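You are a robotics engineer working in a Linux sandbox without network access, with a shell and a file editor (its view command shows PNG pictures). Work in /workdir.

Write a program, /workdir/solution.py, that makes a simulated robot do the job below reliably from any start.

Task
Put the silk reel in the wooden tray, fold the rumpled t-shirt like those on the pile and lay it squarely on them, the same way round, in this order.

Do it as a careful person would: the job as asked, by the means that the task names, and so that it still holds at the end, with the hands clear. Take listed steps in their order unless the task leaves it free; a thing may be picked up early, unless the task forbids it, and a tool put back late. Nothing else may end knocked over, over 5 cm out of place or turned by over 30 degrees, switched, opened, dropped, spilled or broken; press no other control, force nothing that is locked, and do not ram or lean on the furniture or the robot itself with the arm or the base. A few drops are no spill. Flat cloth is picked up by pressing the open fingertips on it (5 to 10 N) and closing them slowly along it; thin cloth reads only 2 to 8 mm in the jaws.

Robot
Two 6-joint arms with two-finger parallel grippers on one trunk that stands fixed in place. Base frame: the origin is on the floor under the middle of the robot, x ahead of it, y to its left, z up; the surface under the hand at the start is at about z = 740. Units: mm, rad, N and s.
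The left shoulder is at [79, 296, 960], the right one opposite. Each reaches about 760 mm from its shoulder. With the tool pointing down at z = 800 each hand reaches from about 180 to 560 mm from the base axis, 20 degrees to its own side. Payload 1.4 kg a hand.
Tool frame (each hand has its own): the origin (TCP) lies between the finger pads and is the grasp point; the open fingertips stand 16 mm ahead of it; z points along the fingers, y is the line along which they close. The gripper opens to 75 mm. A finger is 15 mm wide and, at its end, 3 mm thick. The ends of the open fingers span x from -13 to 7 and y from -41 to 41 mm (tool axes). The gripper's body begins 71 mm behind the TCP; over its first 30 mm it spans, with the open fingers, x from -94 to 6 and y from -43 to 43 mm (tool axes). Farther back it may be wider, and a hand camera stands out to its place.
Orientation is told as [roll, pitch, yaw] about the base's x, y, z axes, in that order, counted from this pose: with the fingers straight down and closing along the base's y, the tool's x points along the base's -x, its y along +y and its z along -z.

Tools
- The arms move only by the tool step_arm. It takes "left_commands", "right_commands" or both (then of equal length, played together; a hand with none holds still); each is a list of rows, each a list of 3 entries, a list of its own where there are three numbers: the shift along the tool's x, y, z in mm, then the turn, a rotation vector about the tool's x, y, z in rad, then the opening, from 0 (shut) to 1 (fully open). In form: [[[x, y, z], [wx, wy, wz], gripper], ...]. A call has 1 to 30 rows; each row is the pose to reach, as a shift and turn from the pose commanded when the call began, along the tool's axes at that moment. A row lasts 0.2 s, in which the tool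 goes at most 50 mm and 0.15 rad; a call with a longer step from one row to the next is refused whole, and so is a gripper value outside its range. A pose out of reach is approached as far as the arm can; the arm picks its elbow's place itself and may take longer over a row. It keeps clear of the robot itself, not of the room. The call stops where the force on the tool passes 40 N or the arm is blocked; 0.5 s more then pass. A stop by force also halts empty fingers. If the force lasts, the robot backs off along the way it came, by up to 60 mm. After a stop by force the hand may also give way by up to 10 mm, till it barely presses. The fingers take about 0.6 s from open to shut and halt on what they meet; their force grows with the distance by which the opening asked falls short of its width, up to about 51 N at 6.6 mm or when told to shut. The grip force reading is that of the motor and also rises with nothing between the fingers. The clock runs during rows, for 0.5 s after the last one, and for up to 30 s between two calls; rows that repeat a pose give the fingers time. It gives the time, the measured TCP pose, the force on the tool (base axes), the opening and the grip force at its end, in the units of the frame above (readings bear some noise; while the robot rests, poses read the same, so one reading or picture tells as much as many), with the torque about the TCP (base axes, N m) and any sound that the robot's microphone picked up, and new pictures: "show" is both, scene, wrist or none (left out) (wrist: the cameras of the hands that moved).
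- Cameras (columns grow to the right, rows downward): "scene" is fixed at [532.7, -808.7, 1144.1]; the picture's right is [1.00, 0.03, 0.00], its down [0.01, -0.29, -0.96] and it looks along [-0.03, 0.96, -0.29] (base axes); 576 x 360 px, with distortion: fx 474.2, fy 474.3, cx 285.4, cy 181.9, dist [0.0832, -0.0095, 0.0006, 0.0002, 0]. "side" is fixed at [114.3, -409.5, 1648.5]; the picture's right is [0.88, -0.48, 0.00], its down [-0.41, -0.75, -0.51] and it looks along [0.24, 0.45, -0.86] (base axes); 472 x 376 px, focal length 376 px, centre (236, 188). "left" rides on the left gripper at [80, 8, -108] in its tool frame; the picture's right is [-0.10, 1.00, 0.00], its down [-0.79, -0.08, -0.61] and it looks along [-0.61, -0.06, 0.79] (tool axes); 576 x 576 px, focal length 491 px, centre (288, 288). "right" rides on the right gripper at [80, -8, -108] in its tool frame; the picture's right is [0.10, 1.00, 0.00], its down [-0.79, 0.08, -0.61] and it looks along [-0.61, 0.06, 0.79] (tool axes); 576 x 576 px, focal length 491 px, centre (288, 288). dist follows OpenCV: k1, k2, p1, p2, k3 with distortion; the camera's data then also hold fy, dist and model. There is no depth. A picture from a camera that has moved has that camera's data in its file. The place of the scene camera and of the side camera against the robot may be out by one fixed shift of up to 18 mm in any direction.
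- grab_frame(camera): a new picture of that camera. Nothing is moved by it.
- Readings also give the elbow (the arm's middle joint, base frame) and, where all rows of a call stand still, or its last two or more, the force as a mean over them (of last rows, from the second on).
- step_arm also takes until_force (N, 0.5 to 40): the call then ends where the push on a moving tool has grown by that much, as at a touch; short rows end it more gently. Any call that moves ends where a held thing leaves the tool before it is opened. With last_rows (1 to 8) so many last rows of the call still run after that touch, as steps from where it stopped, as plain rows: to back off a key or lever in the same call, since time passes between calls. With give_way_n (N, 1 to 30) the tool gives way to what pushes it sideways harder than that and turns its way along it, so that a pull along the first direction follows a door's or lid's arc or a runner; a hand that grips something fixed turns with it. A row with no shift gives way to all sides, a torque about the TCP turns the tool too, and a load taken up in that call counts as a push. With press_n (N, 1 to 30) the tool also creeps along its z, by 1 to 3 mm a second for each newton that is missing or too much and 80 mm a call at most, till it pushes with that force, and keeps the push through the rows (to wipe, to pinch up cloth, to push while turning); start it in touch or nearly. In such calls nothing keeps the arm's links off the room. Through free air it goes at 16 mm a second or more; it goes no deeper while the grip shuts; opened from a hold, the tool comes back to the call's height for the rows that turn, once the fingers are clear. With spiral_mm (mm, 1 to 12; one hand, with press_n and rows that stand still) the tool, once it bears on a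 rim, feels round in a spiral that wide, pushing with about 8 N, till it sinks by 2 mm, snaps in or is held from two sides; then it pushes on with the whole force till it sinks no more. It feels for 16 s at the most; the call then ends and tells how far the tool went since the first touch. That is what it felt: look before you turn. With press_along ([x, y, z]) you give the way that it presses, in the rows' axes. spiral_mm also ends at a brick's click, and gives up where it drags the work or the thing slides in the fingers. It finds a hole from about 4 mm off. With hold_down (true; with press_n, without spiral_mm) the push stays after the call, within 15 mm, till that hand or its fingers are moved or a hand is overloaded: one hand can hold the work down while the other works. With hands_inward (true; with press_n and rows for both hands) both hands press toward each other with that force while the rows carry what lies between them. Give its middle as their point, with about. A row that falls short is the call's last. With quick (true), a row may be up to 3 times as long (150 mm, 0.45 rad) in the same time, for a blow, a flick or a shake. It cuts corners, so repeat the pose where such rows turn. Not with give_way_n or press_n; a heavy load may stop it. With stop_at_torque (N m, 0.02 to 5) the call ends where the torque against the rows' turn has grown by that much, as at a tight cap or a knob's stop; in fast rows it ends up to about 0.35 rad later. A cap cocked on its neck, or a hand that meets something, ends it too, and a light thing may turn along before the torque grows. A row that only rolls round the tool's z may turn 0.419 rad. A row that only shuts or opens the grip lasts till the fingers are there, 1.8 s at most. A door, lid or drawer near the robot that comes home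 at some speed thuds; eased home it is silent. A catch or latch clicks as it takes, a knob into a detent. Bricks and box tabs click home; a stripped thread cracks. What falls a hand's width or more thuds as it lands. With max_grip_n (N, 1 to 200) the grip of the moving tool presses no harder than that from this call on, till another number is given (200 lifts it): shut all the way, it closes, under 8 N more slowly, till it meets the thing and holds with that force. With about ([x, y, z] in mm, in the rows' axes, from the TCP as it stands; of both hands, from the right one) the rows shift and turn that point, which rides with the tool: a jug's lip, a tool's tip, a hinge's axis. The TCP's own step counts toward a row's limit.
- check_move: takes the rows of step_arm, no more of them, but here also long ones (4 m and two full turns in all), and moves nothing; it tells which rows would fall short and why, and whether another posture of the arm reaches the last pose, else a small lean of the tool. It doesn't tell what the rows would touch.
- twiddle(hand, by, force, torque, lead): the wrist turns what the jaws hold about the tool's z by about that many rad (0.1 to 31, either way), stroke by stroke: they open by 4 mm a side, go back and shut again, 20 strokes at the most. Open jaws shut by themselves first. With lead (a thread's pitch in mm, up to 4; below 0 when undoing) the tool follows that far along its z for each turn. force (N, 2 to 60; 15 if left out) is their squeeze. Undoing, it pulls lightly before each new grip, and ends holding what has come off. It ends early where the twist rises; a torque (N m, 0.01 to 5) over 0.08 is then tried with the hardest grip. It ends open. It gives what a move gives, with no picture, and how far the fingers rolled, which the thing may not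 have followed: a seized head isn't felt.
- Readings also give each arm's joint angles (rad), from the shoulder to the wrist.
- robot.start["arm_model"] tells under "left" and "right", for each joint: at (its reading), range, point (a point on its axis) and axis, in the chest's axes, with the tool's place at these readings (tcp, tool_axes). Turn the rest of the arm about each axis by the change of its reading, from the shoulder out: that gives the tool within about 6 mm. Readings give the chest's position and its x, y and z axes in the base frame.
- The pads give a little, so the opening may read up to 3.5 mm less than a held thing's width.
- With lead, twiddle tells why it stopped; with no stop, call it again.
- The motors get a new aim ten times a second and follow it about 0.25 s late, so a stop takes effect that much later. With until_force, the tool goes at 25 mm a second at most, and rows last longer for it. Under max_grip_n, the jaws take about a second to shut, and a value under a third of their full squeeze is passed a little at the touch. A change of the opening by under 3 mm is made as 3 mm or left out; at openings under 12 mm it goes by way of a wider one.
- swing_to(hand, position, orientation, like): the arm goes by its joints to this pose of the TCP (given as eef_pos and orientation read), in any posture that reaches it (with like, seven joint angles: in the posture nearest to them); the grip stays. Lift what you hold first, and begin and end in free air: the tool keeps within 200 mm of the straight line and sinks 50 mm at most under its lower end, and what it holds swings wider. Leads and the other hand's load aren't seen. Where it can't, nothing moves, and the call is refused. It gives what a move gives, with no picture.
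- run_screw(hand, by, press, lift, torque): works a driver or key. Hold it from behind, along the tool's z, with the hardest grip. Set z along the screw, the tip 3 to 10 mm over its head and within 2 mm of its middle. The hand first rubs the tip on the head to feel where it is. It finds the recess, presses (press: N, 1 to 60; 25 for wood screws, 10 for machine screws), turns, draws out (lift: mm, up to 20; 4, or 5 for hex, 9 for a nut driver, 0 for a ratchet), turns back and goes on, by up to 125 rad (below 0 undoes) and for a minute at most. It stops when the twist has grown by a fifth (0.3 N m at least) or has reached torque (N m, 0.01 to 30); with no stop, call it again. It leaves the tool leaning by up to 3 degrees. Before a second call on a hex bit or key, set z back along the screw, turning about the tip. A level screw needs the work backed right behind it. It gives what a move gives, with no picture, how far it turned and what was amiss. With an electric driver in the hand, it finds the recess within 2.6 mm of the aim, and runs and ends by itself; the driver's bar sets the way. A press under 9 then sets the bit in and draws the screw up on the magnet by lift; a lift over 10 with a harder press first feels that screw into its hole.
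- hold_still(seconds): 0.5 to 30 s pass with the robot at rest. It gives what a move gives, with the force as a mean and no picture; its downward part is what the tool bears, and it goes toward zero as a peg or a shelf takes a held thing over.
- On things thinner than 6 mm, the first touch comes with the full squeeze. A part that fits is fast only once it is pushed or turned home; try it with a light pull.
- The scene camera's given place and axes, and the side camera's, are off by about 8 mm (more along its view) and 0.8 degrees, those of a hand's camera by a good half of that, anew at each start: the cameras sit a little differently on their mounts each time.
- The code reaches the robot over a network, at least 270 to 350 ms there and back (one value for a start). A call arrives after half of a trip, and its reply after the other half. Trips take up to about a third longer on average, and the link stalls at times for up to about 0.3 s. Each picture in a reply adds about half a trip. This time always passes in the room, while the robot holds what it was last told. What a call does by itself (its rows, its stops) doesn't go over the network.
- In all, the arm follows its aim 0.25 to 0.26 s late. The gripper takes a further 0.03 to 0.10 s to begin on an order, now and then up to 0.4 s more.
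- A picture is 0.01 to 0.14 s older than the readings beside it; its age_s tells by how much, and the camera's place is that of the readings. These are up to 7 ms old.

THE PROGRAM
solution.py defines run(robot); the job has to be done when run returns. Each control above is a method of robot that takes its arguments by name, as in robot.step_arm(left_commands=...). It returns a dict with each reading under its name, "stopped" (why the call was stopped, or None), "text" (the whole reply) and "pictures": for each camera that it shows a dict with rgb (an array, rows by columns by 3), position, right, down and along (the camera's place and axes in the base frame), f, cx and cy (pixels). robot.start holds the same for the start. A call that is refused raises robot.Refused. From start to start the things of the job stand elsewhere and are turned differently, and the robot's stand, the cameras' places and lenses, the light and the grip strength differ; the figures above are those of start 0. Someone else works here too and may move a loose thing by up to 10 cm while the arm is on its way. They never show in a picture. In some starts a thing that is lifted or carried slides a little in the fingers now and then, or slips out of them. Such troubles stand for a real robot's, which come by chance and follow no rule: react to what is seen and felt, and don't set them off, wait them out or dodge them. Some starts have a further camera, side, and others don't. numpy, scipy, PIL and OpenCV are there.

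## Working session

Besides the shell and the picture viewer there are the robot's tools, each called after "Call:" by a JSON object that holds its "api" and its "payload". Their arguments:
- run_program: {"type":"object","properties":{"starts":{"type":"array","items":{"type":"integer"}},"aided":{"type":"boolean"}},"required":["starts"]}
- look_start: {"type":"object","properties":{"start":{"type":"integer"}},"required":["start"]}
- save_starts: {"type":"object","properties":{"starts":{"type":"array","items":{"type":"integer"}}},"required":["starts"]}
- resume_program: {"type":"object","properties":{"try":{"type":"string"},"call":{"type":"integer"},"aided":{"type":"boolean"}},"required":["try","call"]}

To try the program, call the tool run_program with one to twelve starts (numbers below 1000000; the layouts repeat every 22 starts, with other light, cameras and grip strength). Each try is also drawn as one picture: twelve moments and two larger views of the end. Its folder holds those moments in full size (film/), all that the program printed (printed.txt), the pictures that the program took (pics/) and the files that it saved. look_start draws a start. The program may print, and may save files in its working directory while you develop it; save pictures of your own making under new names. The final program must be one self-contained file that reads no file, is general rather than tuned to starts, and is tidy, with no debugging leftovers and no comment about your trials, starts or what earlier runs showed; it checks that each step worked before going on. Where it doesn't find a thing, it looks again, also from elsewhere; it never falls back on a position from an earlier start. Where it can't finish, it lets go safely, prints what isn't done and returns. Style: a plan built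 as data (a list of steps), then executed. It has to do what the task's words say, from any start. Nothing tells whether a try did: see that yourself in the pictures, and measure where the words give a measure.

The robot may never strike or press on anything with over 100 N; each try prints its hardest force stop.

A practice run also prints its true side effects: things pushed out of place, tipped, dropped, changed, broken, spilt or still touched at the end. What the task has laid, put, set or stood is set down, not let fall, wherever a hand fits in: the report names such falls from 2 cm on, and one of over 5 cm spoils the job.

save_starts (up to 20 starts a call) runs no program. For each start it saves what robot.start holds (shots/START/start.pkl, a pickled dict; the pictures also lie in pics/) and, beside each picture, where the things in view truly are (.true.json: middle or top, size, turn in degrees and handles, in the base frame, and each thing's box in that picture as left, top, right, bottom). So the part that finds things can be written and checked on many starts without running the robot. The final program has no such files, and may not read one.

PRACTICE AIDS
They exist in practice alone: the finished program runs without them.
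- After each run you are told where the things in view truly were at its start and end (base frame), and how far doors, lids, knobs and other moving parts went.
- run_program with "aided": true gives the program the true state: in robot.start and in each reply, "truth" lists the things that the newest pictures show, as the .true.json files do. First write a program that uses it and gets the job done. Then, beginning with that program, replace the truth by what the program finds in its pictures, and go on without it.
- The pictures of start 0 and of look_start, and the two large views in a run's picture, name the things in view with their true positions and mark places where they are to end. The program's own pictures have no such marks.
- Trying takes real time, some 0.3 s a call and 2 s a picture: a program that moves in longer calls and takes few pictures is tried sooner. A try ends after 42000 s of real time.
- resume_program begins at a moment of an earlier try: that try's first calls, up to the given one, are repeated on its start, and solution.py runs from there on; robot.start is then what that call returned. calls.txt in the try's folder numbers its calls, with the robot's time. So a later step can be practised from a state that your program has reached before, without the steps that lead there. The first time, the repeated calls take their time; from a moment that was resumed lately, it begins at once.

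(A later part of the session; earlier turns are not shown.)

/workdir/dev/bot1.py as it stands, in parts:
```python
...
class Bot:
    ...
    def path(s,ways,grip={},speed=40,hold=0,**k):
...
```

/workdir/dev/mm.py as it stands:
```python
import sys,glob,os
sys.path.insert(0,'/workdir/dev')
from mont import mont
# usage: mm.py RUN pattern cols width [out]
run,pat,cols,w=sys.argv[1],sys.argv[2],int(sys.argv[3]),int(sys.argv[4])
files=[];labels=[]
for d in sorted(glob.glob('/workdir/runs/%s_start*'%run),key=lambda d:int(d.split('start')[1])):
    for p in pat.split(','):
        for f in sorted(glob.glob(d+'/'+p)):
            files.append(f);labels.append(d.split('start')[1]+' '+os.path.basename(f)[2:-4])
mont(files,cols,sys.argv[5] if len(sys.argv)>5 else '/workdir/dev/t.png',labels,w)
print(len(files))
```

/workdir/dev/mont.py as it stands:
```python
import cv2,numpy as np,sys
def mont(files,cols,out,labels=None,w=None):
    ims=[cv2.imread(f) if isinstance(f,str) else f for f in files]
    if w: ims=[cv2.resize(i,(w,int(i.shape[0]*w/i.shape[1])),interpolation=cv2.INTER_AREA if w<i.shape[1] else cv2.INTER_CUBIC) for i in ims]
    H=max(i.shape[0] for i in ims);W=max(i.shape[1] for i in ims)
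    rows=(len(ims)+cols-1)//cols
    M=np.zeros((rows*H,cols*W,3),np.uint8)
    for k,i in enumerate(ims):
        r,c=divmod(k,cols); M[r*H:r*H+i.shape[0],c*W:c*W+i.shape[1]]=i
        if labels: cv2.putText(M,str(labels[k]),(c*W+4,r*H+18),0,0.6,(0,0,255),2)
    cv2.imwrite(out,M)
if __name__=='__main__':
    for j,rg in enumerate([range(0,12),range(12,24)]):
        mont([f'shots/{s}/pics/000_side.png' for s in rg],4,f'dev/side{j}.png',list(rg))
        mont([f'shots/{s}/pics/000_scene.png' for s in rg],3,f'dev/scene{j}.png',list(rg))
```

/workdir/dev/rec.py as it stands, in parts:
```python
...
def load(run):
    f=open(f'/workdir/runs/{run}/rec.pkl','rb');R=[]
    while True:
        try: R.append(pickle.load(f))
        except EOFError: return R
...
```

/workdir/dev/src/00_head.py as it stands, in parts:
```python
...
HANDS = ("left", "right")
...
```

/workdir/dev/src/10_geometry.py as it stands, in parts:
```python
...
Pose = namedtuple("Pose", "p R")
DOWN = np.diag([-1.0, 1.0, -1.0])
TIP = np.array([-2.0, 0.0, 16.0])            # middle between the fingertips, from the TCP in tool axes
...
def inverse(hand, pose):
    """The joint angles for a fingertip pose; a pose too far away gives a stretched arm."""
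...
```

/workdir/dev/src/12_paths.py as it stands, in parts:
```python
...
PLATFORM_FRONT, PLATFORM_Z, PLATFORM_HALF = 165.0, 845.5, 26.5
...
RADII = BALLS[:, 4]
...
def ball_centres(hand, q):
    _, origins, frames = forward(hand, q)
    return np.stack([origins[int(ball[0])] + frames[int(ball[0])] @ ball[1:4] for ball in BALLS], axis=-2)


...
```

Call:
{"api": "run_program", "payload": {"starts": [9,31,53,75,97,119,16,38,60,4,26], "aided": true}}

```text
start 9: the program ran to its end; ended at 143 s after 83 calls; force stops 0; side effects: none; picture: runs/013_start9/film.png
truly, at the start (base frame, mm): silk reel middle [542.0, -431.0, 761.0], turned -139.0 degrees; wooden tray top [340.0, 280.0, 744.0], turned -100.0 degrees; rumpled t-shirt middle [365.0, -30.0, 748.0], its own corners (two of the hem, then the upper outer ends) [[290.0, 121.0, 742.0], [167.0, -103.0, 742.0], [412.0, -268.0, 743.0], [418.0, 170.0, 741.0]], the middle of its top edge [540.0, -35.0, 742.0], 67% lying open; folded yellow t-shirt middle [338.0, -417.0, 771.0], turned -89.0 degrees; folded yellow t-shirt middle [349.0, -424.0, 750.0], turned -91.0 degrees; wooden tray middle [340.0, 280.0, 750.0], turned -100.0 degrees; shoulder piece middle [222.0, -705.0, 753.0], turned -77.0 degrees; neck disc middle [319.0, -705.0, 744.0], turned -90.0 degrees
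truly, at the end (base frame, mm): silk reel middle [542.0, -431.0, 761.0], turned -139.0 degrees; wooden tray top [340.0, 280.0, 744.0], turned -100.0 degrees; rumpled t-shirt middle [327.0, -107.0, 753.0], its own corners (two of the hem, then the upper outer ends) [[203.0, -132.0, 742.0], [221.0, -204.0, 755.0], [302.0, -57.0, 746.0], [339.0, -111.0, 758.0]], the middle of its top edge [244.0, -139.0, 742.0], 27% lying open; folded yellow t-shirt middle [338.0, -417.0, 771.0], turned -89.0 degrees; folded yellow t-shirt middle [349.0, -424.0, 750.0], turned -91.0 degrees; wooden tray middle [340.0, 280.0, 750.0], turned -100.0 degrees

start 31: the program ran to its end; ended at 36 s after 25 calls; force stops 0; side effects: ct top is still touched; picture: runs/013_start31/film.png
truly, at the start (base frame, mm): silk reel middle [542.0, -431.0, 761.0], turned -139.0 degrees; wooden tray top [340.0, 280.0, 744.0], turned -100.0 degrees; rumpled t-shirt middle [365.0, -30.0, 748.0], its own corners (two of the hem, then the upper outer ends) [[290.0, 121.0, 742.0], [167.0, -103.0, 742.0], [412.0, -268.0, 743.0], [418.0, 170.0, 741.0]], the middle of its top edge [540.0, -35.0, 742.0], 67% lying open; folded yellow t-shirt middle [338.0, -417.0, 771.0], turned -89.0 degrees; folded yellow t-shirt middle [349.0, -424.0, 750.0], turned -91.0 degrees; wooden tray middle [340.0, 280.0, 750.0], turned -100.0 degrees; shoulder piece middle [222.0, -705.0, 753.0], turned -77.0 degrees; neck disc middle [319.0, -705.0, 744.0], turned -90.0 degrees
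truly, at the end (base frame, mm): silk reel middle [542.0, -431.0, 761.0], turned -139.0 degrees; wooden tray top [340.0, 280.0, 744.0], turned -100.0 degrees; rumpled t-shirt middle [365.0, -30.0, 748.0], its own corners (two of the hem, then the upper outer ends) [[290.0, 121.0, 742.0], [167.0, -103.0, 742.0], [413.0, -268.0, 742.0], [418.0, 170.0, 741.0]], the middle of its top edge [540.0, -35.0, 742.0], 67% lying open; folded yellow t-shirt middle [338.0, -417.0, 771.0], turned -89.0 degrees; folded yellow t-shirt middle [349.0, -424.0, 750.0], turned -91.0 degrees; wooden tray middle [340.0, 280.0, 750.0], turned -100.0 degrees

start 53: the program ran to its end; ended at 163 s after 90 calls; force stops 0; side effects: ct top is still touched; picture: runs/013_start53/film.png
truly, at the start (base frame, mm): silk reel middle [542.0, -431.0, 761.0], turned -139.0 degrees; wooden tray top [340.0, 280.0, 744.0], turned -100.0 degrees; rumpled t-shirt middle [365.0, -30.0, 748.0], its own corners (two of the hem, then the upper outer ends) [[290.0, 121.0, 742.0], [167.0, -103.0, 742.0], [412.0, -268.0, 743.0], [418.0, 170.0, 741.0]], the middle of its top edge [540.0, -35.0, 742.0], 67% lying open; folded yellow t-shirt middle [338.0, -417.0, 771.0], turned -89.0 degrees; folded yellow t-shirt middle [349.0, -424.0, 750.0], turned -91.0 degrees; shoulder piece middle [222.0, -705.0, 753.0], turned -77.0 degrees; wooden tray middle [340.0, 280.0, 750.0], turned -100.0 degrees; neck disc middle [319.0, -705.0, 744.0], turned -90.0 degrees
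truly, at the end (base frame, mm): silk reel middle [542.0, -431.0, 761.0], turned -139.0 degrees; wooden tray top [340.0, 280.0, 744.0], turned -100.0 degrees; rumpled t-shirt middle [332.0, -116.0, 754.0], its own corners (two of the hem, then the upper outer ends) [[204.0, -146.0, 742.0], [229.0, -209.0, 750.0], [297.0, -76.0, 745.0], [348.0, -80.0, 765.0]], the middle of its top edge [272.0, -174.0, 742.0], 27% lying open; folded yellow t-shirt middle [338.0, -417.0, 771.0], turned -89.0 degrees; folded yellow t-shirt middle [349.0, -424.0, 750.0], turned -91.0 degrees; wooden tray middle [340.0, 280.0, 750.0], turned -100.0 degrees

start 75: the program ran to its end; ended at 140 s after 90 calls; force stops 0; side effects: none; picture: runs/013_start75/film.png
truly, at the start (base frame, mm): silk reel middle [542.0, -431.0, 761.0], turned -139.0 degrees; wooden tray top [340.0, 280.0, 744.0], turned -100.0 degrees; rumpled t-shirt middle [365.0, -30.0, 748.0], its own corners (two of the hem, then the upper outer ends) [[290.0, 121.0, 742.0], [167.0, -103.0, 742.0], [412.0, -268.0, 743.0], [418.0, 170.0, 741.0]], the middle of its top edge [540.0, -35.0, 742.0], 67% lying open; folded yellow t-shirt middle [338.0, -417.0, 771.0], turned -89.0 degrees; folded yellow t-shirt middle [349.0, -424.0, 750.0], turned -91.0 degrees; wooden tray middle [340.0, 280.0, 750.0], turned -100.0 degrees
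truly, at the end (base frame, mm): silk reel middle [542.0, -431.0, 761.0], turned -139.0 degrees; wooden tray top [340.0, 280.0, 744.0], turned -100.0 degrees; rumpled t-shirt middle [347.0, -416.0, 793.0], its own corners (two of the hem, then the upper outer ends) [[454.0, -404.0, 786.0], [453.0, -538.0, 746.0], [294.0, -505.0, 789.0], [351.0, -322.0, 785.0]], the middle of its top edge [435.0, -444.0, 804.0], 32% lying open; folded yellow t-shirt middle [338.0, -417.0, 771.0], turned -89.0 degrees; folded yellow t-shirt middle [349.0, -424.0, 750.0], turned -91.0 degrees; wooden tray middle [340.0, 280.0, 750.0], turned -100.0 degrees; shoulder piece middle [222.0, -705.0, 753.0], turned -77.0 degrees; neck disc middle [319.0, -705.0, 744.0], turned -90.0 degrees

start 97: the program ran to its end; ended at 36 s after 25 calls; force stops 0; side effects: ct top is still touched; picture: runs/013_start97/film.png
truly, at the start (base frame, mm): silk reel middle [542.0, -431.0, 761.0], turned -139.0 degrees; wooden tray top [340.0, 280.0, 744.0], turned -100.0 degrees; rumpled t-shirt middle [365.0, -30.0, 748.0], its own corners (two of the hem, then the upper outer ends) [[290.0, 121.0, 742.0], [167.0, -103.0, 742.0], [412.0, -268.0, 743.0], [418.0, 170.0, 741.0]], the middle of its top edge [540.0, -35.0, 742.0], 67% lying open; folded yellow t-shirt middle [338.0, -417.0, 771.0], turned -89.0 degrees; folded yellow t-shirt middle [349.0, -424.0, 750.0], turned -91.0 degrees; wooden tray middle [340.0, 280.0, 750.0], turned -100.0 degrees; shoulder piece middle [222.0, -705.0, 753.0], turned -77.0 degrees; neck disc middle [319.0, -705.0, 744.0], turned -90.0 degrees
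truly, at the end (base frame, mm): silk reel middle [542.0, -431.0, 761.0], turned -139.0 degrees; wooden tray top [340.0, 280.0, 744.0], turned -100.0 degrees; rumpled t-shirt middle [365.0, -30.0, 748.0], its own corners (two of the hem, then the upper outer ends) [[290.0, 121.0, 742.0], [167.0, -103.0, 742.0], [412.0, -268.0, 742.0], [418.0, 170.0, 741.0]], the middle of its top edge [540.0, -35.0, 742.0], 67% lying open; folded yellow t-shirt middle [338.0, -417.0, 771.0], turned -89.0 degrees; folded yellow t-shirt middle [349.0, -424.0, 750.0], turned -91.0 degrees; wooden tray middle [340.0, 280.0, 750.0], turned -100.0 degrees

start 119: the program ran to its end; ended at 98 s after 51 calls; force stops 0; side effects: ct top is still touched; picture: runs/013_start119/film.png
truly, at the start (base frame, mm): silk reel middle [542.0, -431.0, 761.0], turned -139.0 degrees; wooden tray top [340.0, 280.0, 744.0], turned -100.0 degrees; rumpled t-shirt middle [365.0, -30.0, 748.0], its own corners (two of the hem, then the upper outer ends) [[290.0, 121.0, 742.0], [167.0, -103.0, 742.0], [412.0, -268.0, 743.0], [418.0, 170.0, 741.0]], the middle of its top edge [540.0, -35.0, 742.0], 67% lying open; folded yellow t-shirt middle [338.0, -417.0, 771.0], turned -89.0 degrees; folded yellow t-shirt middle [349.0, -424.0, 750.0], turned -91.0 degrees; wooden tray middle [340.0, 280.0, 750.0], turned -100.0 degrees; shoulder piece middle [222.0, -705.0, 753.0], turned -77.0 degrees; neck disc middle [319.0, -705.0, 744.0], turned -90.0 degrees
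truly, at the end (base frame, mm): silk reel middle [542.0, -431.0, 761.0], turned -139.0 degrees; wooden tray top [340.0, 280.0, 744.0], turned -100.0 degrees; rumpled t-shirt middle [412.0, -42.0, 745.0], its own corners (two of the hem, then the upper outer ends) [[556.0, 169.0, 746.0], [645.0, 2.0, 748.0], [303.0, -74.0, 746.0], [251.0, 45.0, 741.0]], the middle of its top edge [259.0, -168.0, 742.0], 75% lying open; folded yellow t-shirt middle [338.0, -417.0, 771.0], turned -89.0 degrees; folded yellow t-shirt middle [349.0, -424.0, 750.0], turned -91.0 degrees; wooden tray middle [340.0, 280.0, 750.0], turned -100.0 degrees

start 16: the program ran to its end; ended at 90 s after 51 calls; force stops 0; side effects: ct top is still touched; picture: runs/013_start16/film.png
truly, at the start (base frame, mm): silk reel middle [577.0, -325.0, 761.0], turned -42.0 degrees; wooden tray top [349.0, 303.0, 744.0], turned -107.0 degrees; rumpled t-shirt middle [424.0, -47.0, 748.0], its own corners (two of the hem, then the upper outer ends) [[344.0, 101.0, 742.0], [229.0, -127.0, 742.0], [480.0, -284.0, 743.0], [471.0, 154.0, 741.0]], the middle of its top edge [599.0, -46.0, 742.0], 67% lying open; folded yellow t-shirt middle [338.0, -417.0, 771.0], turned -89.0 degrees; folded yellow t-shirt middle [349.0, -424.0, 750.0], turned -91.0 degrees; wooden tray middle [349.0, 303.0, 750.0], turned -107.0 degrees
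truly, at the end (base frame, mm): silk reel middle [577.0, -325.0, 761.0], turned -42.0 degrees; wooden tray top [349.0, 303.0, 744.0], turned -107.0 degrees; rumpled t-shirt middle [425.0, -32.0, 745.0], its own corners (two of the hem, then the upper outer ends) [[576.0, 167.0, 741.0], [640.0, 8.0, 751.0], [309.0, -68.0, 750.0], [298.0, 74.0, 741.0]], the middle of its top edge [267.0, -145.0, 742.0], 75% lying open; folded yellow t-shirt middle [338.0, -417.0, 771.0], turned -89.0 degrees; folded yellow t-shirt middle [349.0, -424.0, 750.0], turned -91.0 degrees; wooden tray middle [349.0, 303.0, 750.0], turned -107.0 degrees

start 38: the program ran to its end; ended at 86 s after 51 calls; force stops 0; side effects: ct top is still touched; picture: runs/013_start38/film.png
truly, at the start (base frame, mm): silk reel middle [577.0, -325.0, 761.0], turned -42.0 degrees; wooden tray top [349.0, 303.0, 744.0], turned -107.0 degrees; rumpled t-shirt middle [424.0, -47.0, 748.0], its own corners (two of the hem, then the upper outer ends) [[344.0, 101.0, 742.0], [229.0, -127.0, 742.0], [480.0, -284.0, 743.0], [471.0, 154.0, 741.0]], the middle of its top edge [599.0, -46.0, 742.0], 67% lying open; folded yellow t-shirt middle [338.0, -417.0, 771.0], turned -89.0 degrees; wooden tray middle [349.0, 303.0, 750.0], turned -107.0 degrees; folded yellow t-shirt middle [349.0, -424.0, 750.0], turned -91.0 degrees; shoulder piece middle [222.0, -705.0, 753.0], turned -77.0 degrees
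truly, at the end (base frame, mm): silk reel middle [577.0, -325.0, 761.0], turned -42.0 degrees; wooden tray top [349.0, 303.0, 744.0], turned -107.0 degrees; rumpled t-shirt middle [426.0, -37.0, 746.0], its own corners (two of the hem, then the upper outer ends) [[570.0, 167.0, 742.0], [659.0, 0.0, 747.0], [312.0, -69.0, 749.0], [269.0, 46.0, 741.0]], the middle of its top edge [268.0, -161.0, 742.0], 75% lying open; folded yellow t-shirt middle [338.0, -417.0, 771.0], turned -89.0 degrees; folded yellow t-shirt middle [349.0, -424.0, 750.0], turned -91.0 degrees; wooden tray middle [349.0, 303.0, 750.0], turned -107.0 degrees; shoulder piece middle [222.0, -705.0, 753.0], turned -77.0 degrees

start 60: the program ran to its end; ended at 78 s after 51 calls; force stops 0; side effects: ct top is still touched; picture: runs/013_start60/film.png
truly, at the start (base frame, mm): silk reel middle [577.0, -325.0, 761.0], turned -42.0 degrees; wooden tray top [349.0, 303.0, 744.0], turned -107.0 degrees; rumpled t-shirt middle [424.0, -47.0, 748.0], its own corners (two of the hem, then the upper outer ends) [[344.0, 101.0, 742.0], [229.0, -127.0, 742.0], [480.0, -284.0, 743.0], [471.0, 154.0, 741.0]], the middle of its top edge [599.0, -46.0, 742.0], 67% lying open; folded yellow t-shirt middle [338.0, -417.0, 771.0], turned -89.0 degrees; folded yellow t-shirt middle [349.0, -424.0, 750.0], turned -91.0 degrees; wooden tray middle [349.0, 303.0, 750.0], turned -107.0 degrees
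truly, at the end (base frame, mm): silk reel middle [577.0, -325.0, 761.0], turned -42.0 degrees; wooden tray top [349.0, 303.0, 744.0], turned -107.0 degrees; rumpled t-shirt middle [428.0, -25.0, 747.0], its own corners (two of the hem, then the upper outer ends) [[594.0, 164.0, 742.0], [647.0, 15.0, 758.0], [311.0, -72.0, 745.0], [312.0, 56.0, 741.0]], the middle of its top edge [266.0, -123.0, 742.0], 74% lying open; folded yellow t-shirt middle [338.0, -417.0, 771.0], turned -89.0 degrees; folded yellow t-shirt middle [349.0, -424.0, 750.0], turned -91.0 degrees; wooden tray middle [349.0, 303.0, 750.0], turned -107.0 degrees

start 4: the program ran to its end; ended at 82 s after 51 calls; force stops 0; side effects: ct top is still touched; picture: runs/013_start4/film.png
truly, at the start (base frame, mm): silk reel middle [546.0, -260.0, 761.0], turned -134.0 degrees; wooden tray top [341.0, 524.0, 744.0], turned -113.0 degrees; rumpled t-shirt middle [418.0, 123.0, 748.0], its own corners (two of the hem, then the upper outer ends) [[343.0, 274.0, 742.0], [220.0, 50.0, 742.0], [465.0, -115.0, 743.0], [471.0, 323.0, 741.0]], the middle of its top edge [593.0, 118.0, 742.0], 67% lying open; folded yellow t-shirt middle [338.0, -267.0, 771.0], turned -89.0 degrees; folded yellow t-shirt middle [349.0, -274.0, 750.0], turned -91.0 degrees; neck disc middle [319.0, -555.0, 744.0], turned -90.0 degrees; shoulder piece middle [222.0, -555.0, 753.0], turned -77.0 degrees; wooden tray middle [341.0, 524.0, 750.0], turned -113.0 degrees
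truly, at the end (base frame, mm): silk reel middle [546.0, -260.0, 761.0], turned -134.0 degrees; wooden tray top [341.0, 524.0, 744.0], turned -113.0 degrees; rumpled t-shirt middle [439.0, 6.0, 747.0], its own corners (two of the hem, then the upper outer ends) [[633.0, 147.0, 741.0], [656.0, 32.0, 753.0], [322.0, 1.0, 746.0], [320.0, 117.0, 741.0]], the middle of its top edge [264.0, -73.0, 743.0], 69% lying open; folded yellow t-shirt middle [339.0, -269.0, 771.0], turned -88.0 degrees; folded yellow t-shirt middle [350.0, -276.0, 750.0], turned -91.0 degrees; shoulder piece middle [222.0, -555.0, 753.0], turned -77.0 degrees

start 26: the program ran to its end; ended at 86 s after 54 calls; force stops 1, the hardest at 42 N; side effects: ct top is still touched; picture: runs/013_start26/film.png
truly, at the start (base frame, mm): silk reel middle [546.0, -260.0, 761.0], turned -134.0 degrees; wooden tray top [341.0, 524.0, 744.0], turned -113.0 degrees; rumpled t-shirt middle [418.0, 123.0, 748.0], its own corners (two of the hem, then the upper outer ends) [[343.0, 274.0, 742.0], [220.0, 50.0, 742.0], [465.0, -115.0, 743.0], [471.0, 323.0, 741.0]], the middle of its top edge [593.0, 118.0, 742.0], 67% lying open; folded yellow t-shirt middle [338.0, -267.0, 771.0], turned -89.0 degrees; folded yellow t-shirt middle [349.0, -274.0, 750.0], turned -91.0 degrees; neck disc middle [319.0, -555.0, 744.0], turned -90.0 degrees; shoulder piece middle [222.0, -555.0, 753.0], turned -77.0 degrees; wooden tray middle [341.0, 524.0, 750.0], turned -113.0 degrees
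truly, at the end (base frame, mm): silk reel middle [546.0, -260.0, 761.0], turned -134.0 degrees; wooden tray top [341.0, 524.0, 744.0], turned -113.0 degrees; rumpled t-shirt middle [437.0, 4.0, 746.0], its own corners (two of the hem, then the upper outer ends) [[629.0, 153.0, 742.0], [635.0, 14.0, 757.0], [334.0, 10.0, 747.0], [316.0, 118.0, 741.0]], the middle of its top edge [263.0, -75.0, 742.0], 71% lying open; folded yellow t-shirt middle [338.0, -267.0, 771.0], turned -89.0 degrees; folded yellow t-shirt middle [349.0, -275.0, 750.0], turned -91.0 degrees; shoulder piece middle [222.0, -555.0, 753.0], turned -77.0 degrees
```

```bash
cd /workdir/runs && for s in 31 119 16 4 26 9 53; do echo == $s; grep -v 'TRUTH\|grab_\|swing_to\|File\|\^\^\|~~' 013_start$s/log.txt | grep -v 'step_arm real [0-9]* t [0-9.]*   $' | cut -c1-230 | tail -11; done; cd ../dev; python3 mm.py 013 'o_*' 6 320
```

```text
== 31
(45, 'mid', 'CD')
matches 580
23 step_arm real 35 t 33.9   {'left hand out of reach, approached as far as the arm can': "row 5 (row 5: the arm would meet the robot's body; short by 4.0 mm and 0.0 rad)"}
Traceback (most recent call last):
<run_path>.Stopped: left hand out of reach, approached as far as the arm can

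== 119
50 CHECK right hand would fall short: row 14, 15, 16, 17, 18, 19, 20, 21, 22, 23, 24, 25, 26, 27, 28, 29, 30 (row 14: the arm would meet the robot's body; short by 33.0 mm and 0.175 rad; another posture of the arm reaches the last
   JUMP 2.72 (np.int64(9), np.int64(1), np.int64(5)) 19 [[18, 19, 19, 19, 23, 28, 33, 41, 47, 50, 55, 60, 63, 65, 66, 65, 63, 63, 61], [1, 2, 5, 11, 15, 16, 11, -13, -13, 13, 11, 7, 7, 8, 10, 17, 13, 16, 22], [10, 11, 18, 40, 63, 
51 CHECK right hand would fall short: row 10, 11, 12, 13, 14, 15, 16, 17, 18, 19, 20, 27, 28, 29, 30 (row 10: the arm would meet the robot's body; short by 2.0 mm and 0.052 rad; another posture of the arm reaches the last pose)
Traceback (most recent call last):
<run_path>.Trouble: the arms find no way

== 16
50 CHECK right hand would fall short: row 18, 19, 20, 21, 22, 23, 24, 25, 26, 27, 28, 29, 30 (row 18: the arm would meet the robot's body; short by 20.0 mm and 0.105 rad; another posture of the arm reaches the last pose)
   JUMP 2.01 (np.int64(15), np.int64(1), np.int64(5)) 21 [[11, 15, 20, 21, 26, 31, 36, 41, 45, 50, 54, 57, 60, 63, 65, 69, 70, 71, 64, 63, 63], [-2, -7, -12, -8, -5, -4, -4, -4, -4, -4, -5, -17, -1, 0, 1, -17, -15, -13, 10, 15, 19
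51 CHECK right hand would fall short: row 10, 11, 12, 13, 14, 15, 16, 17, 18, 21, 22, 23, 24, 25, 26, 27, 28, 29, 30 (row 10: the arm would meet the robot's body; short by 4.0 mm and 0.105 rad; another posture of the arm reaches t
Traceback (most recent call last):
<run_path>.Trouble: the arms find no way

== 4
50 CHECK right hand would fall short: row 14, 15, 16, 17, 18, 19, 20, 21, 22, 23, 24, 25, 26, 27, 28, 29, 30 (row 14: the arm would meet the robot's body; short by 4.0 mm and 0.105 rad; no clear posture reaches the last pose from 
   JUMP 1.96 (np.int64(19), np.int64(1), np.int64(5)) 21 [[27, 29, 31, 32, 37, 41, 45, 49, 52, 56, 58, 61, 63, 65, 67, 69, 69, 69, 67, 64, 63], [-1, 1, 2, 3, 2, 1, 0, 0, 0, 0, 0, 0, 1, 1, 1, 2, 3, 7, 16, 14, 19], [-12, -2, 14, 16,
51 CHECK right hand would fall short: row 21, 22, 23, 24, 25, 26, 27, 28, 29, 30 (row 21: the arm would meet the robot's body; short by 2.0 mm and 0.07 rad; no clear posture reaches the last pose from here; it does with the tool t
Traceback (most recent call last):
<run_path>.Trouble: the arms find no way

== 26
   JUMP 2.47 (np.int64(13), np.int64(1), np.int64(5)) 21 [[24, 26, 28, 30, 32, 36, 40, 43, 46, 49, 52, 55, 57, 60, 62, 64, 66, 66, 65, 65, 61], [-2, -3, -6, -7, 14, 12, 12, 12, 12, 12, 12, 12, 12, -9, -9, -6, -5, -1, 4, 8, 20], [-
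52 step_arm real 30 t 83.2  stopped in row 10 (right hand): the force on the tool passed its limit at 42 N (the readings are from after the stop); the commanded pose is now the measured one {'stopped in row 10 (right hand)': 'the 
Traceback (most recent call last):
<run_path>.Stopped: stopped in row 10 (right hand): the force on the tool passed its limit at 42 N (the readings are from after the stop); the commanded pose is now the measured one

== 9
82 CHECK left hand would fall short: row 11, 15, 30 (row 11: the arm would meet the robot's body; short by 35.0 mm and 0.227 rad; no clear posture reaches the last pose from here)
   JUMP 0.86 (np.int64(4), np.int64(0), np.int64(5)) 10 [[-56, -61, -68, -101, -69, -70, -71, -72, -56, -66], [-5, -11, 2, 12, -9, -10, -7, -4, -2, -14], [4, 4, 15, 19, -30, -20, -24, -43, -77, -30]]
83 CHECK left hand would fall short: row 11, 30 (row 11: the arm would meet the robot's body; short by 9.0 mm and 0.052 rad; no clear posture reaches the last pose from here)
Traceback (most recent call last):
<run_path>.Trouble: the arms find no way

== 53
half a 25..261 [-89 87] [-92 90] [-93 95] [-95 89]
   JUMP 1.45 (np.int64(9), np.int64(0), np.int64(5)) 10 [[-70, -69, -68, -50, -49, -63, -66, -66, -70, -66], [1, -3, -9, -23, -22, -9, -3, -6, -8, -9], [-9, -26, -58, -107, -103, -97, -101, -110, -109, -27]]
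88 step_arm real 13 t 160.6   {'left hand out of reach, approached as far as the arm can': "row 4 (row 4: the arm would meet the robot's body; short by 5.0 mm and 0.017 rad)"}
Traceback (most recent call last):
<run_path>.Stopped: left hand out of reach, approached as far as the arm can

15
```

View /workdir/dev/t.png

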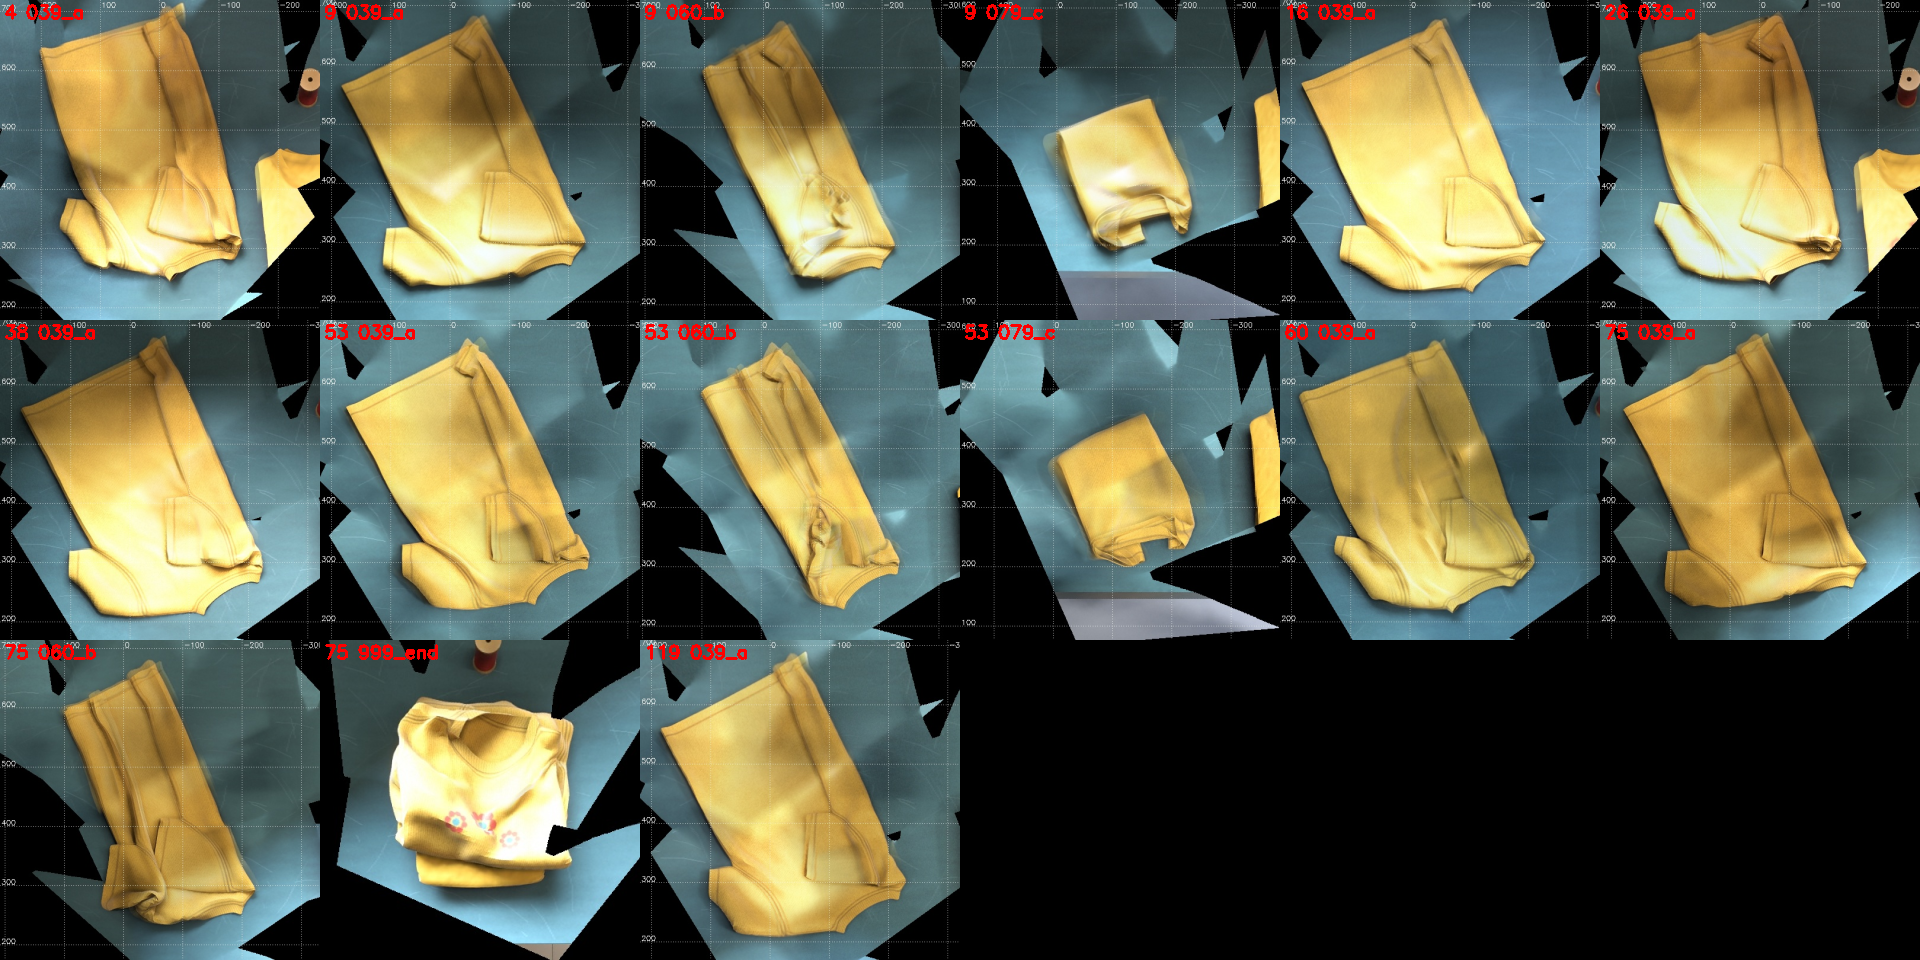

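```bash
cd /workdir/runs && for s in 119 53; do echo == $s; grep -v 'grab_\|swing_to\|File\|\^\^\|~~' 013_start$s/log.txt | grep -v 'step_arm real [0-9]* t [0-9.]*   $' | cut -c1-520 | head -32; done
```

```text
== 119
(135, 'mid', 'C2')
matches 571
   touch A r off [-4.6 -0.7 -1.1] ang [127.   1.] w 32.3 l off [ 1.4 -2.4  3. ] ang [-14. -15.] w 31.6
   A r off [-4.5 -0.8 -1.1] ang [127.   1.] w 2.7 l off [ 0.7 -2.1  3.1] ang [-14. -15.] w 5.4
   hang l off [-3.3 -1.5 -4.1] ang [-116.  -11.] w 2.7 r off [ 2.1 -0.3 -3.5] ang [-5.  9.] w 2.7
   TRUTH hang {centre:[354,133,990],corners:[[518,285,864],[178,25,984],[194,20,1091],[528,268,1086]],top_z:1129,own_corners:[[526,276,847],[515,278,1086],[236,99,983],[257,54,778]],lies_open:0.17,neck:[199,32,1036]}
   down l off [-1.4 -2.2  1.1] ang [-136.    3.] w 2.7 r off [ 1.3  2.3 -1.1] ang [-22.  -1.] w 2.4
   TRUTH a {centre:[412,-41,745],corners:[[551,183,753],[215,51,747],[299,-227,747],[668,-51,756]],top_z:764,own_corners:[[552,181,742],[648,-9,748],[302,-67,747],[253,49,741]],lies_open:0.77,neck:[254,-160,742]}
laid a -228..235 [-165 102] [-160 108] [-198 108] [-157 104]
corners [-199.1 -162.  -205.8   50.7  132.3  -42.9  127.6 -168.8] neck [215.1  21.1]
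edge [ -1.3 106.5]
tip [202.8  89.4] cuff [-1.  -0.1]
   touch B r off [-1.6  0.3  2.4] ang [30. -5.] w 31.6 l off [ 2.6 -0.5 -1.6] ang [24.  4.] w 32.3
   B r off [-4.6  5.   2.1] ang [30. -5.] w 0.0 l off [ 4.  -2.9 -1.4] ang [25.  4.] w 3.4
   JUMP 0.96 (np.int64(14), np.int64(1), np.int64(5)) 19 [[18, 19, 20, 20, 25, 30, 35, 41, 47, 52, 57, 61, 65, 68, 70, 69, 63, 63, 62], [0, 0, -2, -4, -10, -14, -13, -13, -13, -13, -13, -13, -13, -14, -8, 5, 24, 18, 23], [8, 4, -3, -19, -50, -102, -112, -112, -112, -112, -112, -112, -112, -97, -42, -9, 0, -53, -51]]
49 CHECK right hand would fall short: row 17, 18, 19, 20, 21, 22, 23, 24, 25, 26, 27, 28, 29, 30 (row 17: the arm would meet the robot's body; short by 23.0 mm and 0.279 rad; another posture of the arm reaches the last pose)
   JUMP 2.20 (np.int64(12), np.int64(1), np.int64(5)) 19 [[18, 19, 19, 19, 24, 30, 35, 41, 47, 52, 57, 61, 64, 66, 68, 70, 63, 63, 62], [1, 3, 4, 8, 8, -4, -13, -13, -13, -13, -13, -13, 6, 12, 8, 8, 27, 16, 21], [11, 13, 17, 26, 24, -22, -109, -110, -110, -110, -110, -109, 16, 41, 18, 16, 10, -58, -60]]
50 CHECK right hand would fall short: row 14, 15, 16, 17, 18, 19, 20, 21, 22, 23, 24, 25, 26, 27, 28, 29, 30 (row 14: the arm would meet the robot's body; short by 33.0 mm and 0.175 rad; another posture of the arm reaches the last pose)
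   JUMP 2.72 (np.int64(9), np.int64(1), np.int64(5)) 19 [[18, 19, 19, 19, 23, 28, 33, 41, 47, 50, 55, 60, 63, 65, 66, 65, 63, 63, 61], [1, 2, 5, 11, 15, 16, 11, -13, -13, 13, 11, 7, 7, 8, 10, 17, 13, 16, 22], [10, 11, 18, 40, 63, 73, 36, -106, -106, 48, 35, 17, 14, 12, 9, 7, -58, -65, -70]]
51 CHECK right hand would fall short: row 10, 11, 12, 13, 14, 15, 16, 17, 18, 19, 20, 27, 28, 29, 30 (row 10: the arm would meet the robot's body; short by 2.0 mm and 0.052 rad; another posture of the arm reaches the last pose)
Traceback (most recent call last):
<run_path>.Trouble: the arms find no way

== 53
(90, 'gather', 'CD')
matches 566
   touch A r off [-0.3  0.3  0.8] ang [85.  1.] w 32.2 l off [ 1.  -1.3  3.7] ang [-14. -15.] w 31.8
   A r off [-2.3 -0.2  0.8] ang [85.  1.] w 3.1 l off [ 0.8 -1.3  3.7] ang [-14. -16.] w 4.5
   hang l off [-3.5  0.4 -4.7] ang [-116.  -11.] w 2.1 r off [ 0.6 -0.  -2.4] ang [-39. -11.] w 3.1
   TRUTH hang {centre:[358,130,989],corners:[[534,270,861],[205,71,1099],[193,14,989],[544,258,860]],top_z:1121,own_corners:[[542,260,848],[509,259,1066],[232,91,992],[273,34,782]],lies_open:0.15,neck:[215,25,1039]}
   down l off [-2.1 -0.5  0.7] ang [-136.    3.] w 2.1 r off [-0.   1.8  0.4] ang [-67.   4.] w 3.1
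   TRUTH a {centre:[416,-53,746],corners:[[554,172,751],[225,27,748],[286,-230,742],[658,-51,744]],top_z:772,own_corners:[[558,165,742],[631,-17,746],[298,-77,748],[264,34,741]],lies_open:0.72,neck:[269,-176,742]}
laid a -222..230 [-154 96] [-148 112] [-173 111] [-136 114]
corners [-197.8 -145.  -187.1   50.8  140.1  -35.5  124.  -150.5] neck [208.2  41.9]
edge [ -0.1 109.6]
tip [ 139.9 -186.4] cuff [-1.  -0.3]
   touch B r off [-0.5 -0.8  5.1] ang [131.   3.] w 49.7 l off [ 1.7 -0.5 -0.6] ang [25.  9.] w 32.5
   B r off [-4.6 -7.4  4.6] ang [131.   3.] w 5.9 l off [ 1.5 -2.3 -0.6] ang [25.  9.] w 5.9
   folded l off [-0.8  1.   2.6] ang [25. 15.] w 3.1 r off [0.7 2.  1.1] ang [130.  -5.] w 3.8
   TRUTH b0 {centre:[429,-72,749],corners:[[591,102,744],[234,-106,749],[285,-228,742],[659,-39,744]],top_z:780,own_corners:[[600,67,761],[631,-6,746],[299,-75,745],[357,-74,747]],lies_open:0.47,neck:[268,-174,742]}
   TRUTH b {centre:[431,-74,749],corners:[[590,103,744],[233,-107,749],[285,-228,742],[659,-39,744]],top_z:796,own_corners:[[610,44,760],[631,-6,746],[299,-76,745],[365,-78,758]],lies_open:0.47,neck:[268,-174,742]}
strip a -226..228 [-94 67] [-90 87] [-74 90] [-67 94]
   touch C l off [ 1.2 -0.7  2.8] ang [-26.  32.] w 31.8 r off [0.7 1.6 3.5] ang [21. 40.] w 31.8
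   C l off [-1.  -5.2  2.5] ang [-26.  32.] w 4.2 r off [-0.8  4.6  3. ] ang [21. 41.] w 4.5
   folded l off [ 3.6 -3.1  2.2] ang [-21.  -0.] w 2.1 r off [-0.4 -0.1  0. ] ang [11. -1.] w 2.4
   TRUTH c0 {centre:[333,-114,756],corners:[[371,-4,751],[226,-64,758],[273,-223,777],[445,-159,766]],top_z:789,own_corners:[[276,-116,774],[255,-173,774],[296,-75,744],[348,-80,766]],lies_open:0.24,neck:[271,-174,742]}
   TRUTH c {centre:[332,-116,755],corners:[[371,-4,752],[211,-74,753],[263,-237,761],[446,-159,764]],top_z:783,own_corners:[[204,-146,742],[227,-206,743],[297,-76,745],[349,-81,766]],lies_open:0.26,neck:[271,-175,742]}
half a 25..261 [-89 87] [-92 90] [-93 95] [-95 89]
   JUMP 1.45 (np.int64(9), np.int64(0), np.int64(5)) 10 [[-70, -69, -68, -50, -49, -63, -66, -66, -70, -66], [1, -3, -9, -23, -22, -9, -3, -6, -8, -9], [-9, -26, -58, -107, -103, -97, -101, -110, -109, -27]]
88 step_arm real 13 t 160.6   {'left hand out of reach, approached as far as the arm can': "row 4 (row 4: the arm would meet the robot's body; short by 5.0 mm and 0.017 rad)"}
Traceback (most recent call last):
```

```bash
cd /workdir/dev && cat > tfail3.py <<'E'
from rec import *
import re
names=['fing','r1','r2','r3','r4','bar1','bar2','stalk','cam','m55','m106','wr']+['fa%d'%i for i in range(5)]+['ua%d'%i for i in range(4)]+['elbow']
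def plat(h,P):
    q=inverse(h,P);near=ball_centres(h,q)[:12]
    ahead, beside = near[..., 0] - PLATFORM_FRONT, abs(near[..., 2] - PLATFORM_Z) - PLATFORM_HALF
    g = np.hypot(np.maximum(ahead, 0), np.maximum(beside, 0)) + np.minimum(np.maximum(ahead, beside), 0)-RADII[:12]
    return '%.0f%s'%(g.min(),names[g.argmin()])
for run in sys.argv[1:]:
    R=load(run);C={}
    for n,(name,k,r) in enumerate(R):
        if name=='swing_to':
            A=Rotation.from_euler('xyz',k['orientation']).as_matrix()@DOWN;C[k['hand']]=Pose(np.array(k['position'])+A@TIP,A)
        if name not in('step_arm','check_move'): continue
        rows=[]
        for i in range(max(len(k.get(h+'_commands',[])) for h in HANDS)):
            P=dict(C)
            for h in HANDS:
                if h+'_commands' in k:
                    s,w,g=k[h+'_commands'][i];c=C[h];Rn=c.R@Rotation.from_rotvec(w).as_matrix();P[h]=Pose(c.p-c.R@TIP+c.R@s+Rn@TIP,Rn)
            rows.append(P)
        if name=='step_arm': C=rows[-1]
        t=str({a:b for a,b in r.items() if a!='pictures'})
        if "robot's body" in t:
            key=[a for a in r if 'body' in str(r[a]) or 'body' in a][0];h='left' if 'left' in key else 'right'
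            print(run,n,name,key,str(r[key])[:90],' '.join(plat(h,P[h]) for P in rows),rows[-1][h].p)
E
python3 tfail3.py 013_start31 013_start97 013_start53 013_start9 | cut -c1-520; python3 - <<'E'
import sys;sys.path.insert(0,'/workdir/dev')
from rec import *
R=load('013_start31');print({k:v for k,v in R[23][2].items() if k not in('pictures','truth')})
E
```

```text
013_start31 23 step_arm left hand out of reach, approached as far as the arm can row 5 (row 5: the arm would meet the robot's body; short by 4.0 mm and 0.0 rad) 3cam -1cam -4cam -6cam -7cam -7cam [221.76 -55.44 715.36]
013_start97 23 step_arm left hand out of reach, approached as far as the arm can row 5 (row 5: the arm would meet the robot's body; short by 4.0 mm and 0.017 rad) 3cam -1cam -4cam -6cam -6cam -6cam [221.34 -53.54 715.23]
013_start53 88 step_arm left hand out of reach, approached as far as the arm can row 4 (row 4: the arm would meet the robot's body; short by 5.0 mm and 0.017 rad) -4r2 -5r2 -5r2 -3r2 0r2 0r2 [208.93 -52.17 713.27]
013_start9 82 check_move left hand would fall short row 11, 15, 30 (row 11: the arm would meet the robot's body; short by 35.0 mm and 0.227 ra 81fing 25fing 38fing 89fing 71fing 34fing 37fing 42fing 44fing 50fing 55fing 53fing 46fing 42fing 62fing 88fing 70fing 51fing 26fing 31fing 42fing 46r4 37r4 32r4 26r4 24r4 27r4 35r4 31r2 9fing [196.43 -75.93 832.85]
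013_start9 83 check_move left hand would fall short row 11, 30 (row 11: the arm would meet the robot's body; short by 9.0 mm and 0.052 rad; no 113fing 116fing 112fing 87fing 77fing 69fing 62fing 56fing 56fing 56fing 55fing 51fing 48fing 44fing 40fing 33fing 32fing 19fing 16fing 19fing 20fing 23fing 46fing 53r4 56r4 63r4 52r4 44r4 36fing 10fing [196.23 -75.79 833.31]
{'stopped': None, 't': 33.9, 'left_eef_pos': [220.2, -64.3, 762.2], 'left_orientation': [-0.002, 0.245, -0.374], 'left_force': [-1.5, 2.5, 9.8], 'left_moment': [-0.05, -0.09, 0.03], 'left_gripper_width': 32.5, 'left_gripper_force': 0.0, 'left_joint angles': [1.03, 1.037, 0.0, 1.22, 1.079, 1.422, 0.641], 'left_elbow': [187.9, 88.0, 1093.9], 'left hand out of reach, approached as far as the arm can': "row 5 (row 5: the arm would meet the robot's body; short by 4.0 mm and 0.0 rad)", 'right_eef_pos': [488.8, -132.3, 757.1], 'right_orientation': [0.04, -0.038, 0.878], 'right_force': [-0.3, 0.3, 9.6], 'right_moment': [0.04, 0.11, 0.0], 'right_gripper_width': 31.5, 'right_gripper_force': 0.0, 'right_joint angles': [0.398, 1.107, 0.0, 1.025, 0.995, 1.517, -0.482], 'right_elbow': [296.0, -201.1, 1078.0], "left joints allow a turn about the tool's z of": [1.396, 0.0], "right joints allow a turn about the tool's z of": [2.618, -1.571], 'chest position': [-0.1, 0.2, 960.0], 'chest axes': [[1.0, 0.0, 0.0002], [0.0, 1.0, -0.0001], [-0.0002, 0.0001, 1.0]]}
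```

```bash
cd /workdir/dev && python3 - <<'E'
import sys;sys.path.insert(0,'/workdir/dev')
from mont import mont
import glob
f=sorted(glob.glob('/workdir/runs/013_start9/o_*_b.jpg')+glob.glob('/workdir/runs/013_start53/o_*_b.jpg')+glob.glob('/workdir/runs/013_start9/o_*_c.jpg')+glob.glob('/workdir/runs/013_start53/o_*_c.jpg')+glob.glob('/workdir/runs/013_start75/s_*d1*')+glob.glob('/workdir/runs/013_start75/s_*d0*')+glob.glob('/workdir/runs/013_start53/s_*c0*'))
mont(f,4,'t.png',[x.split('start')[1] for x in f],480)
E
```

```text
(no output)
```

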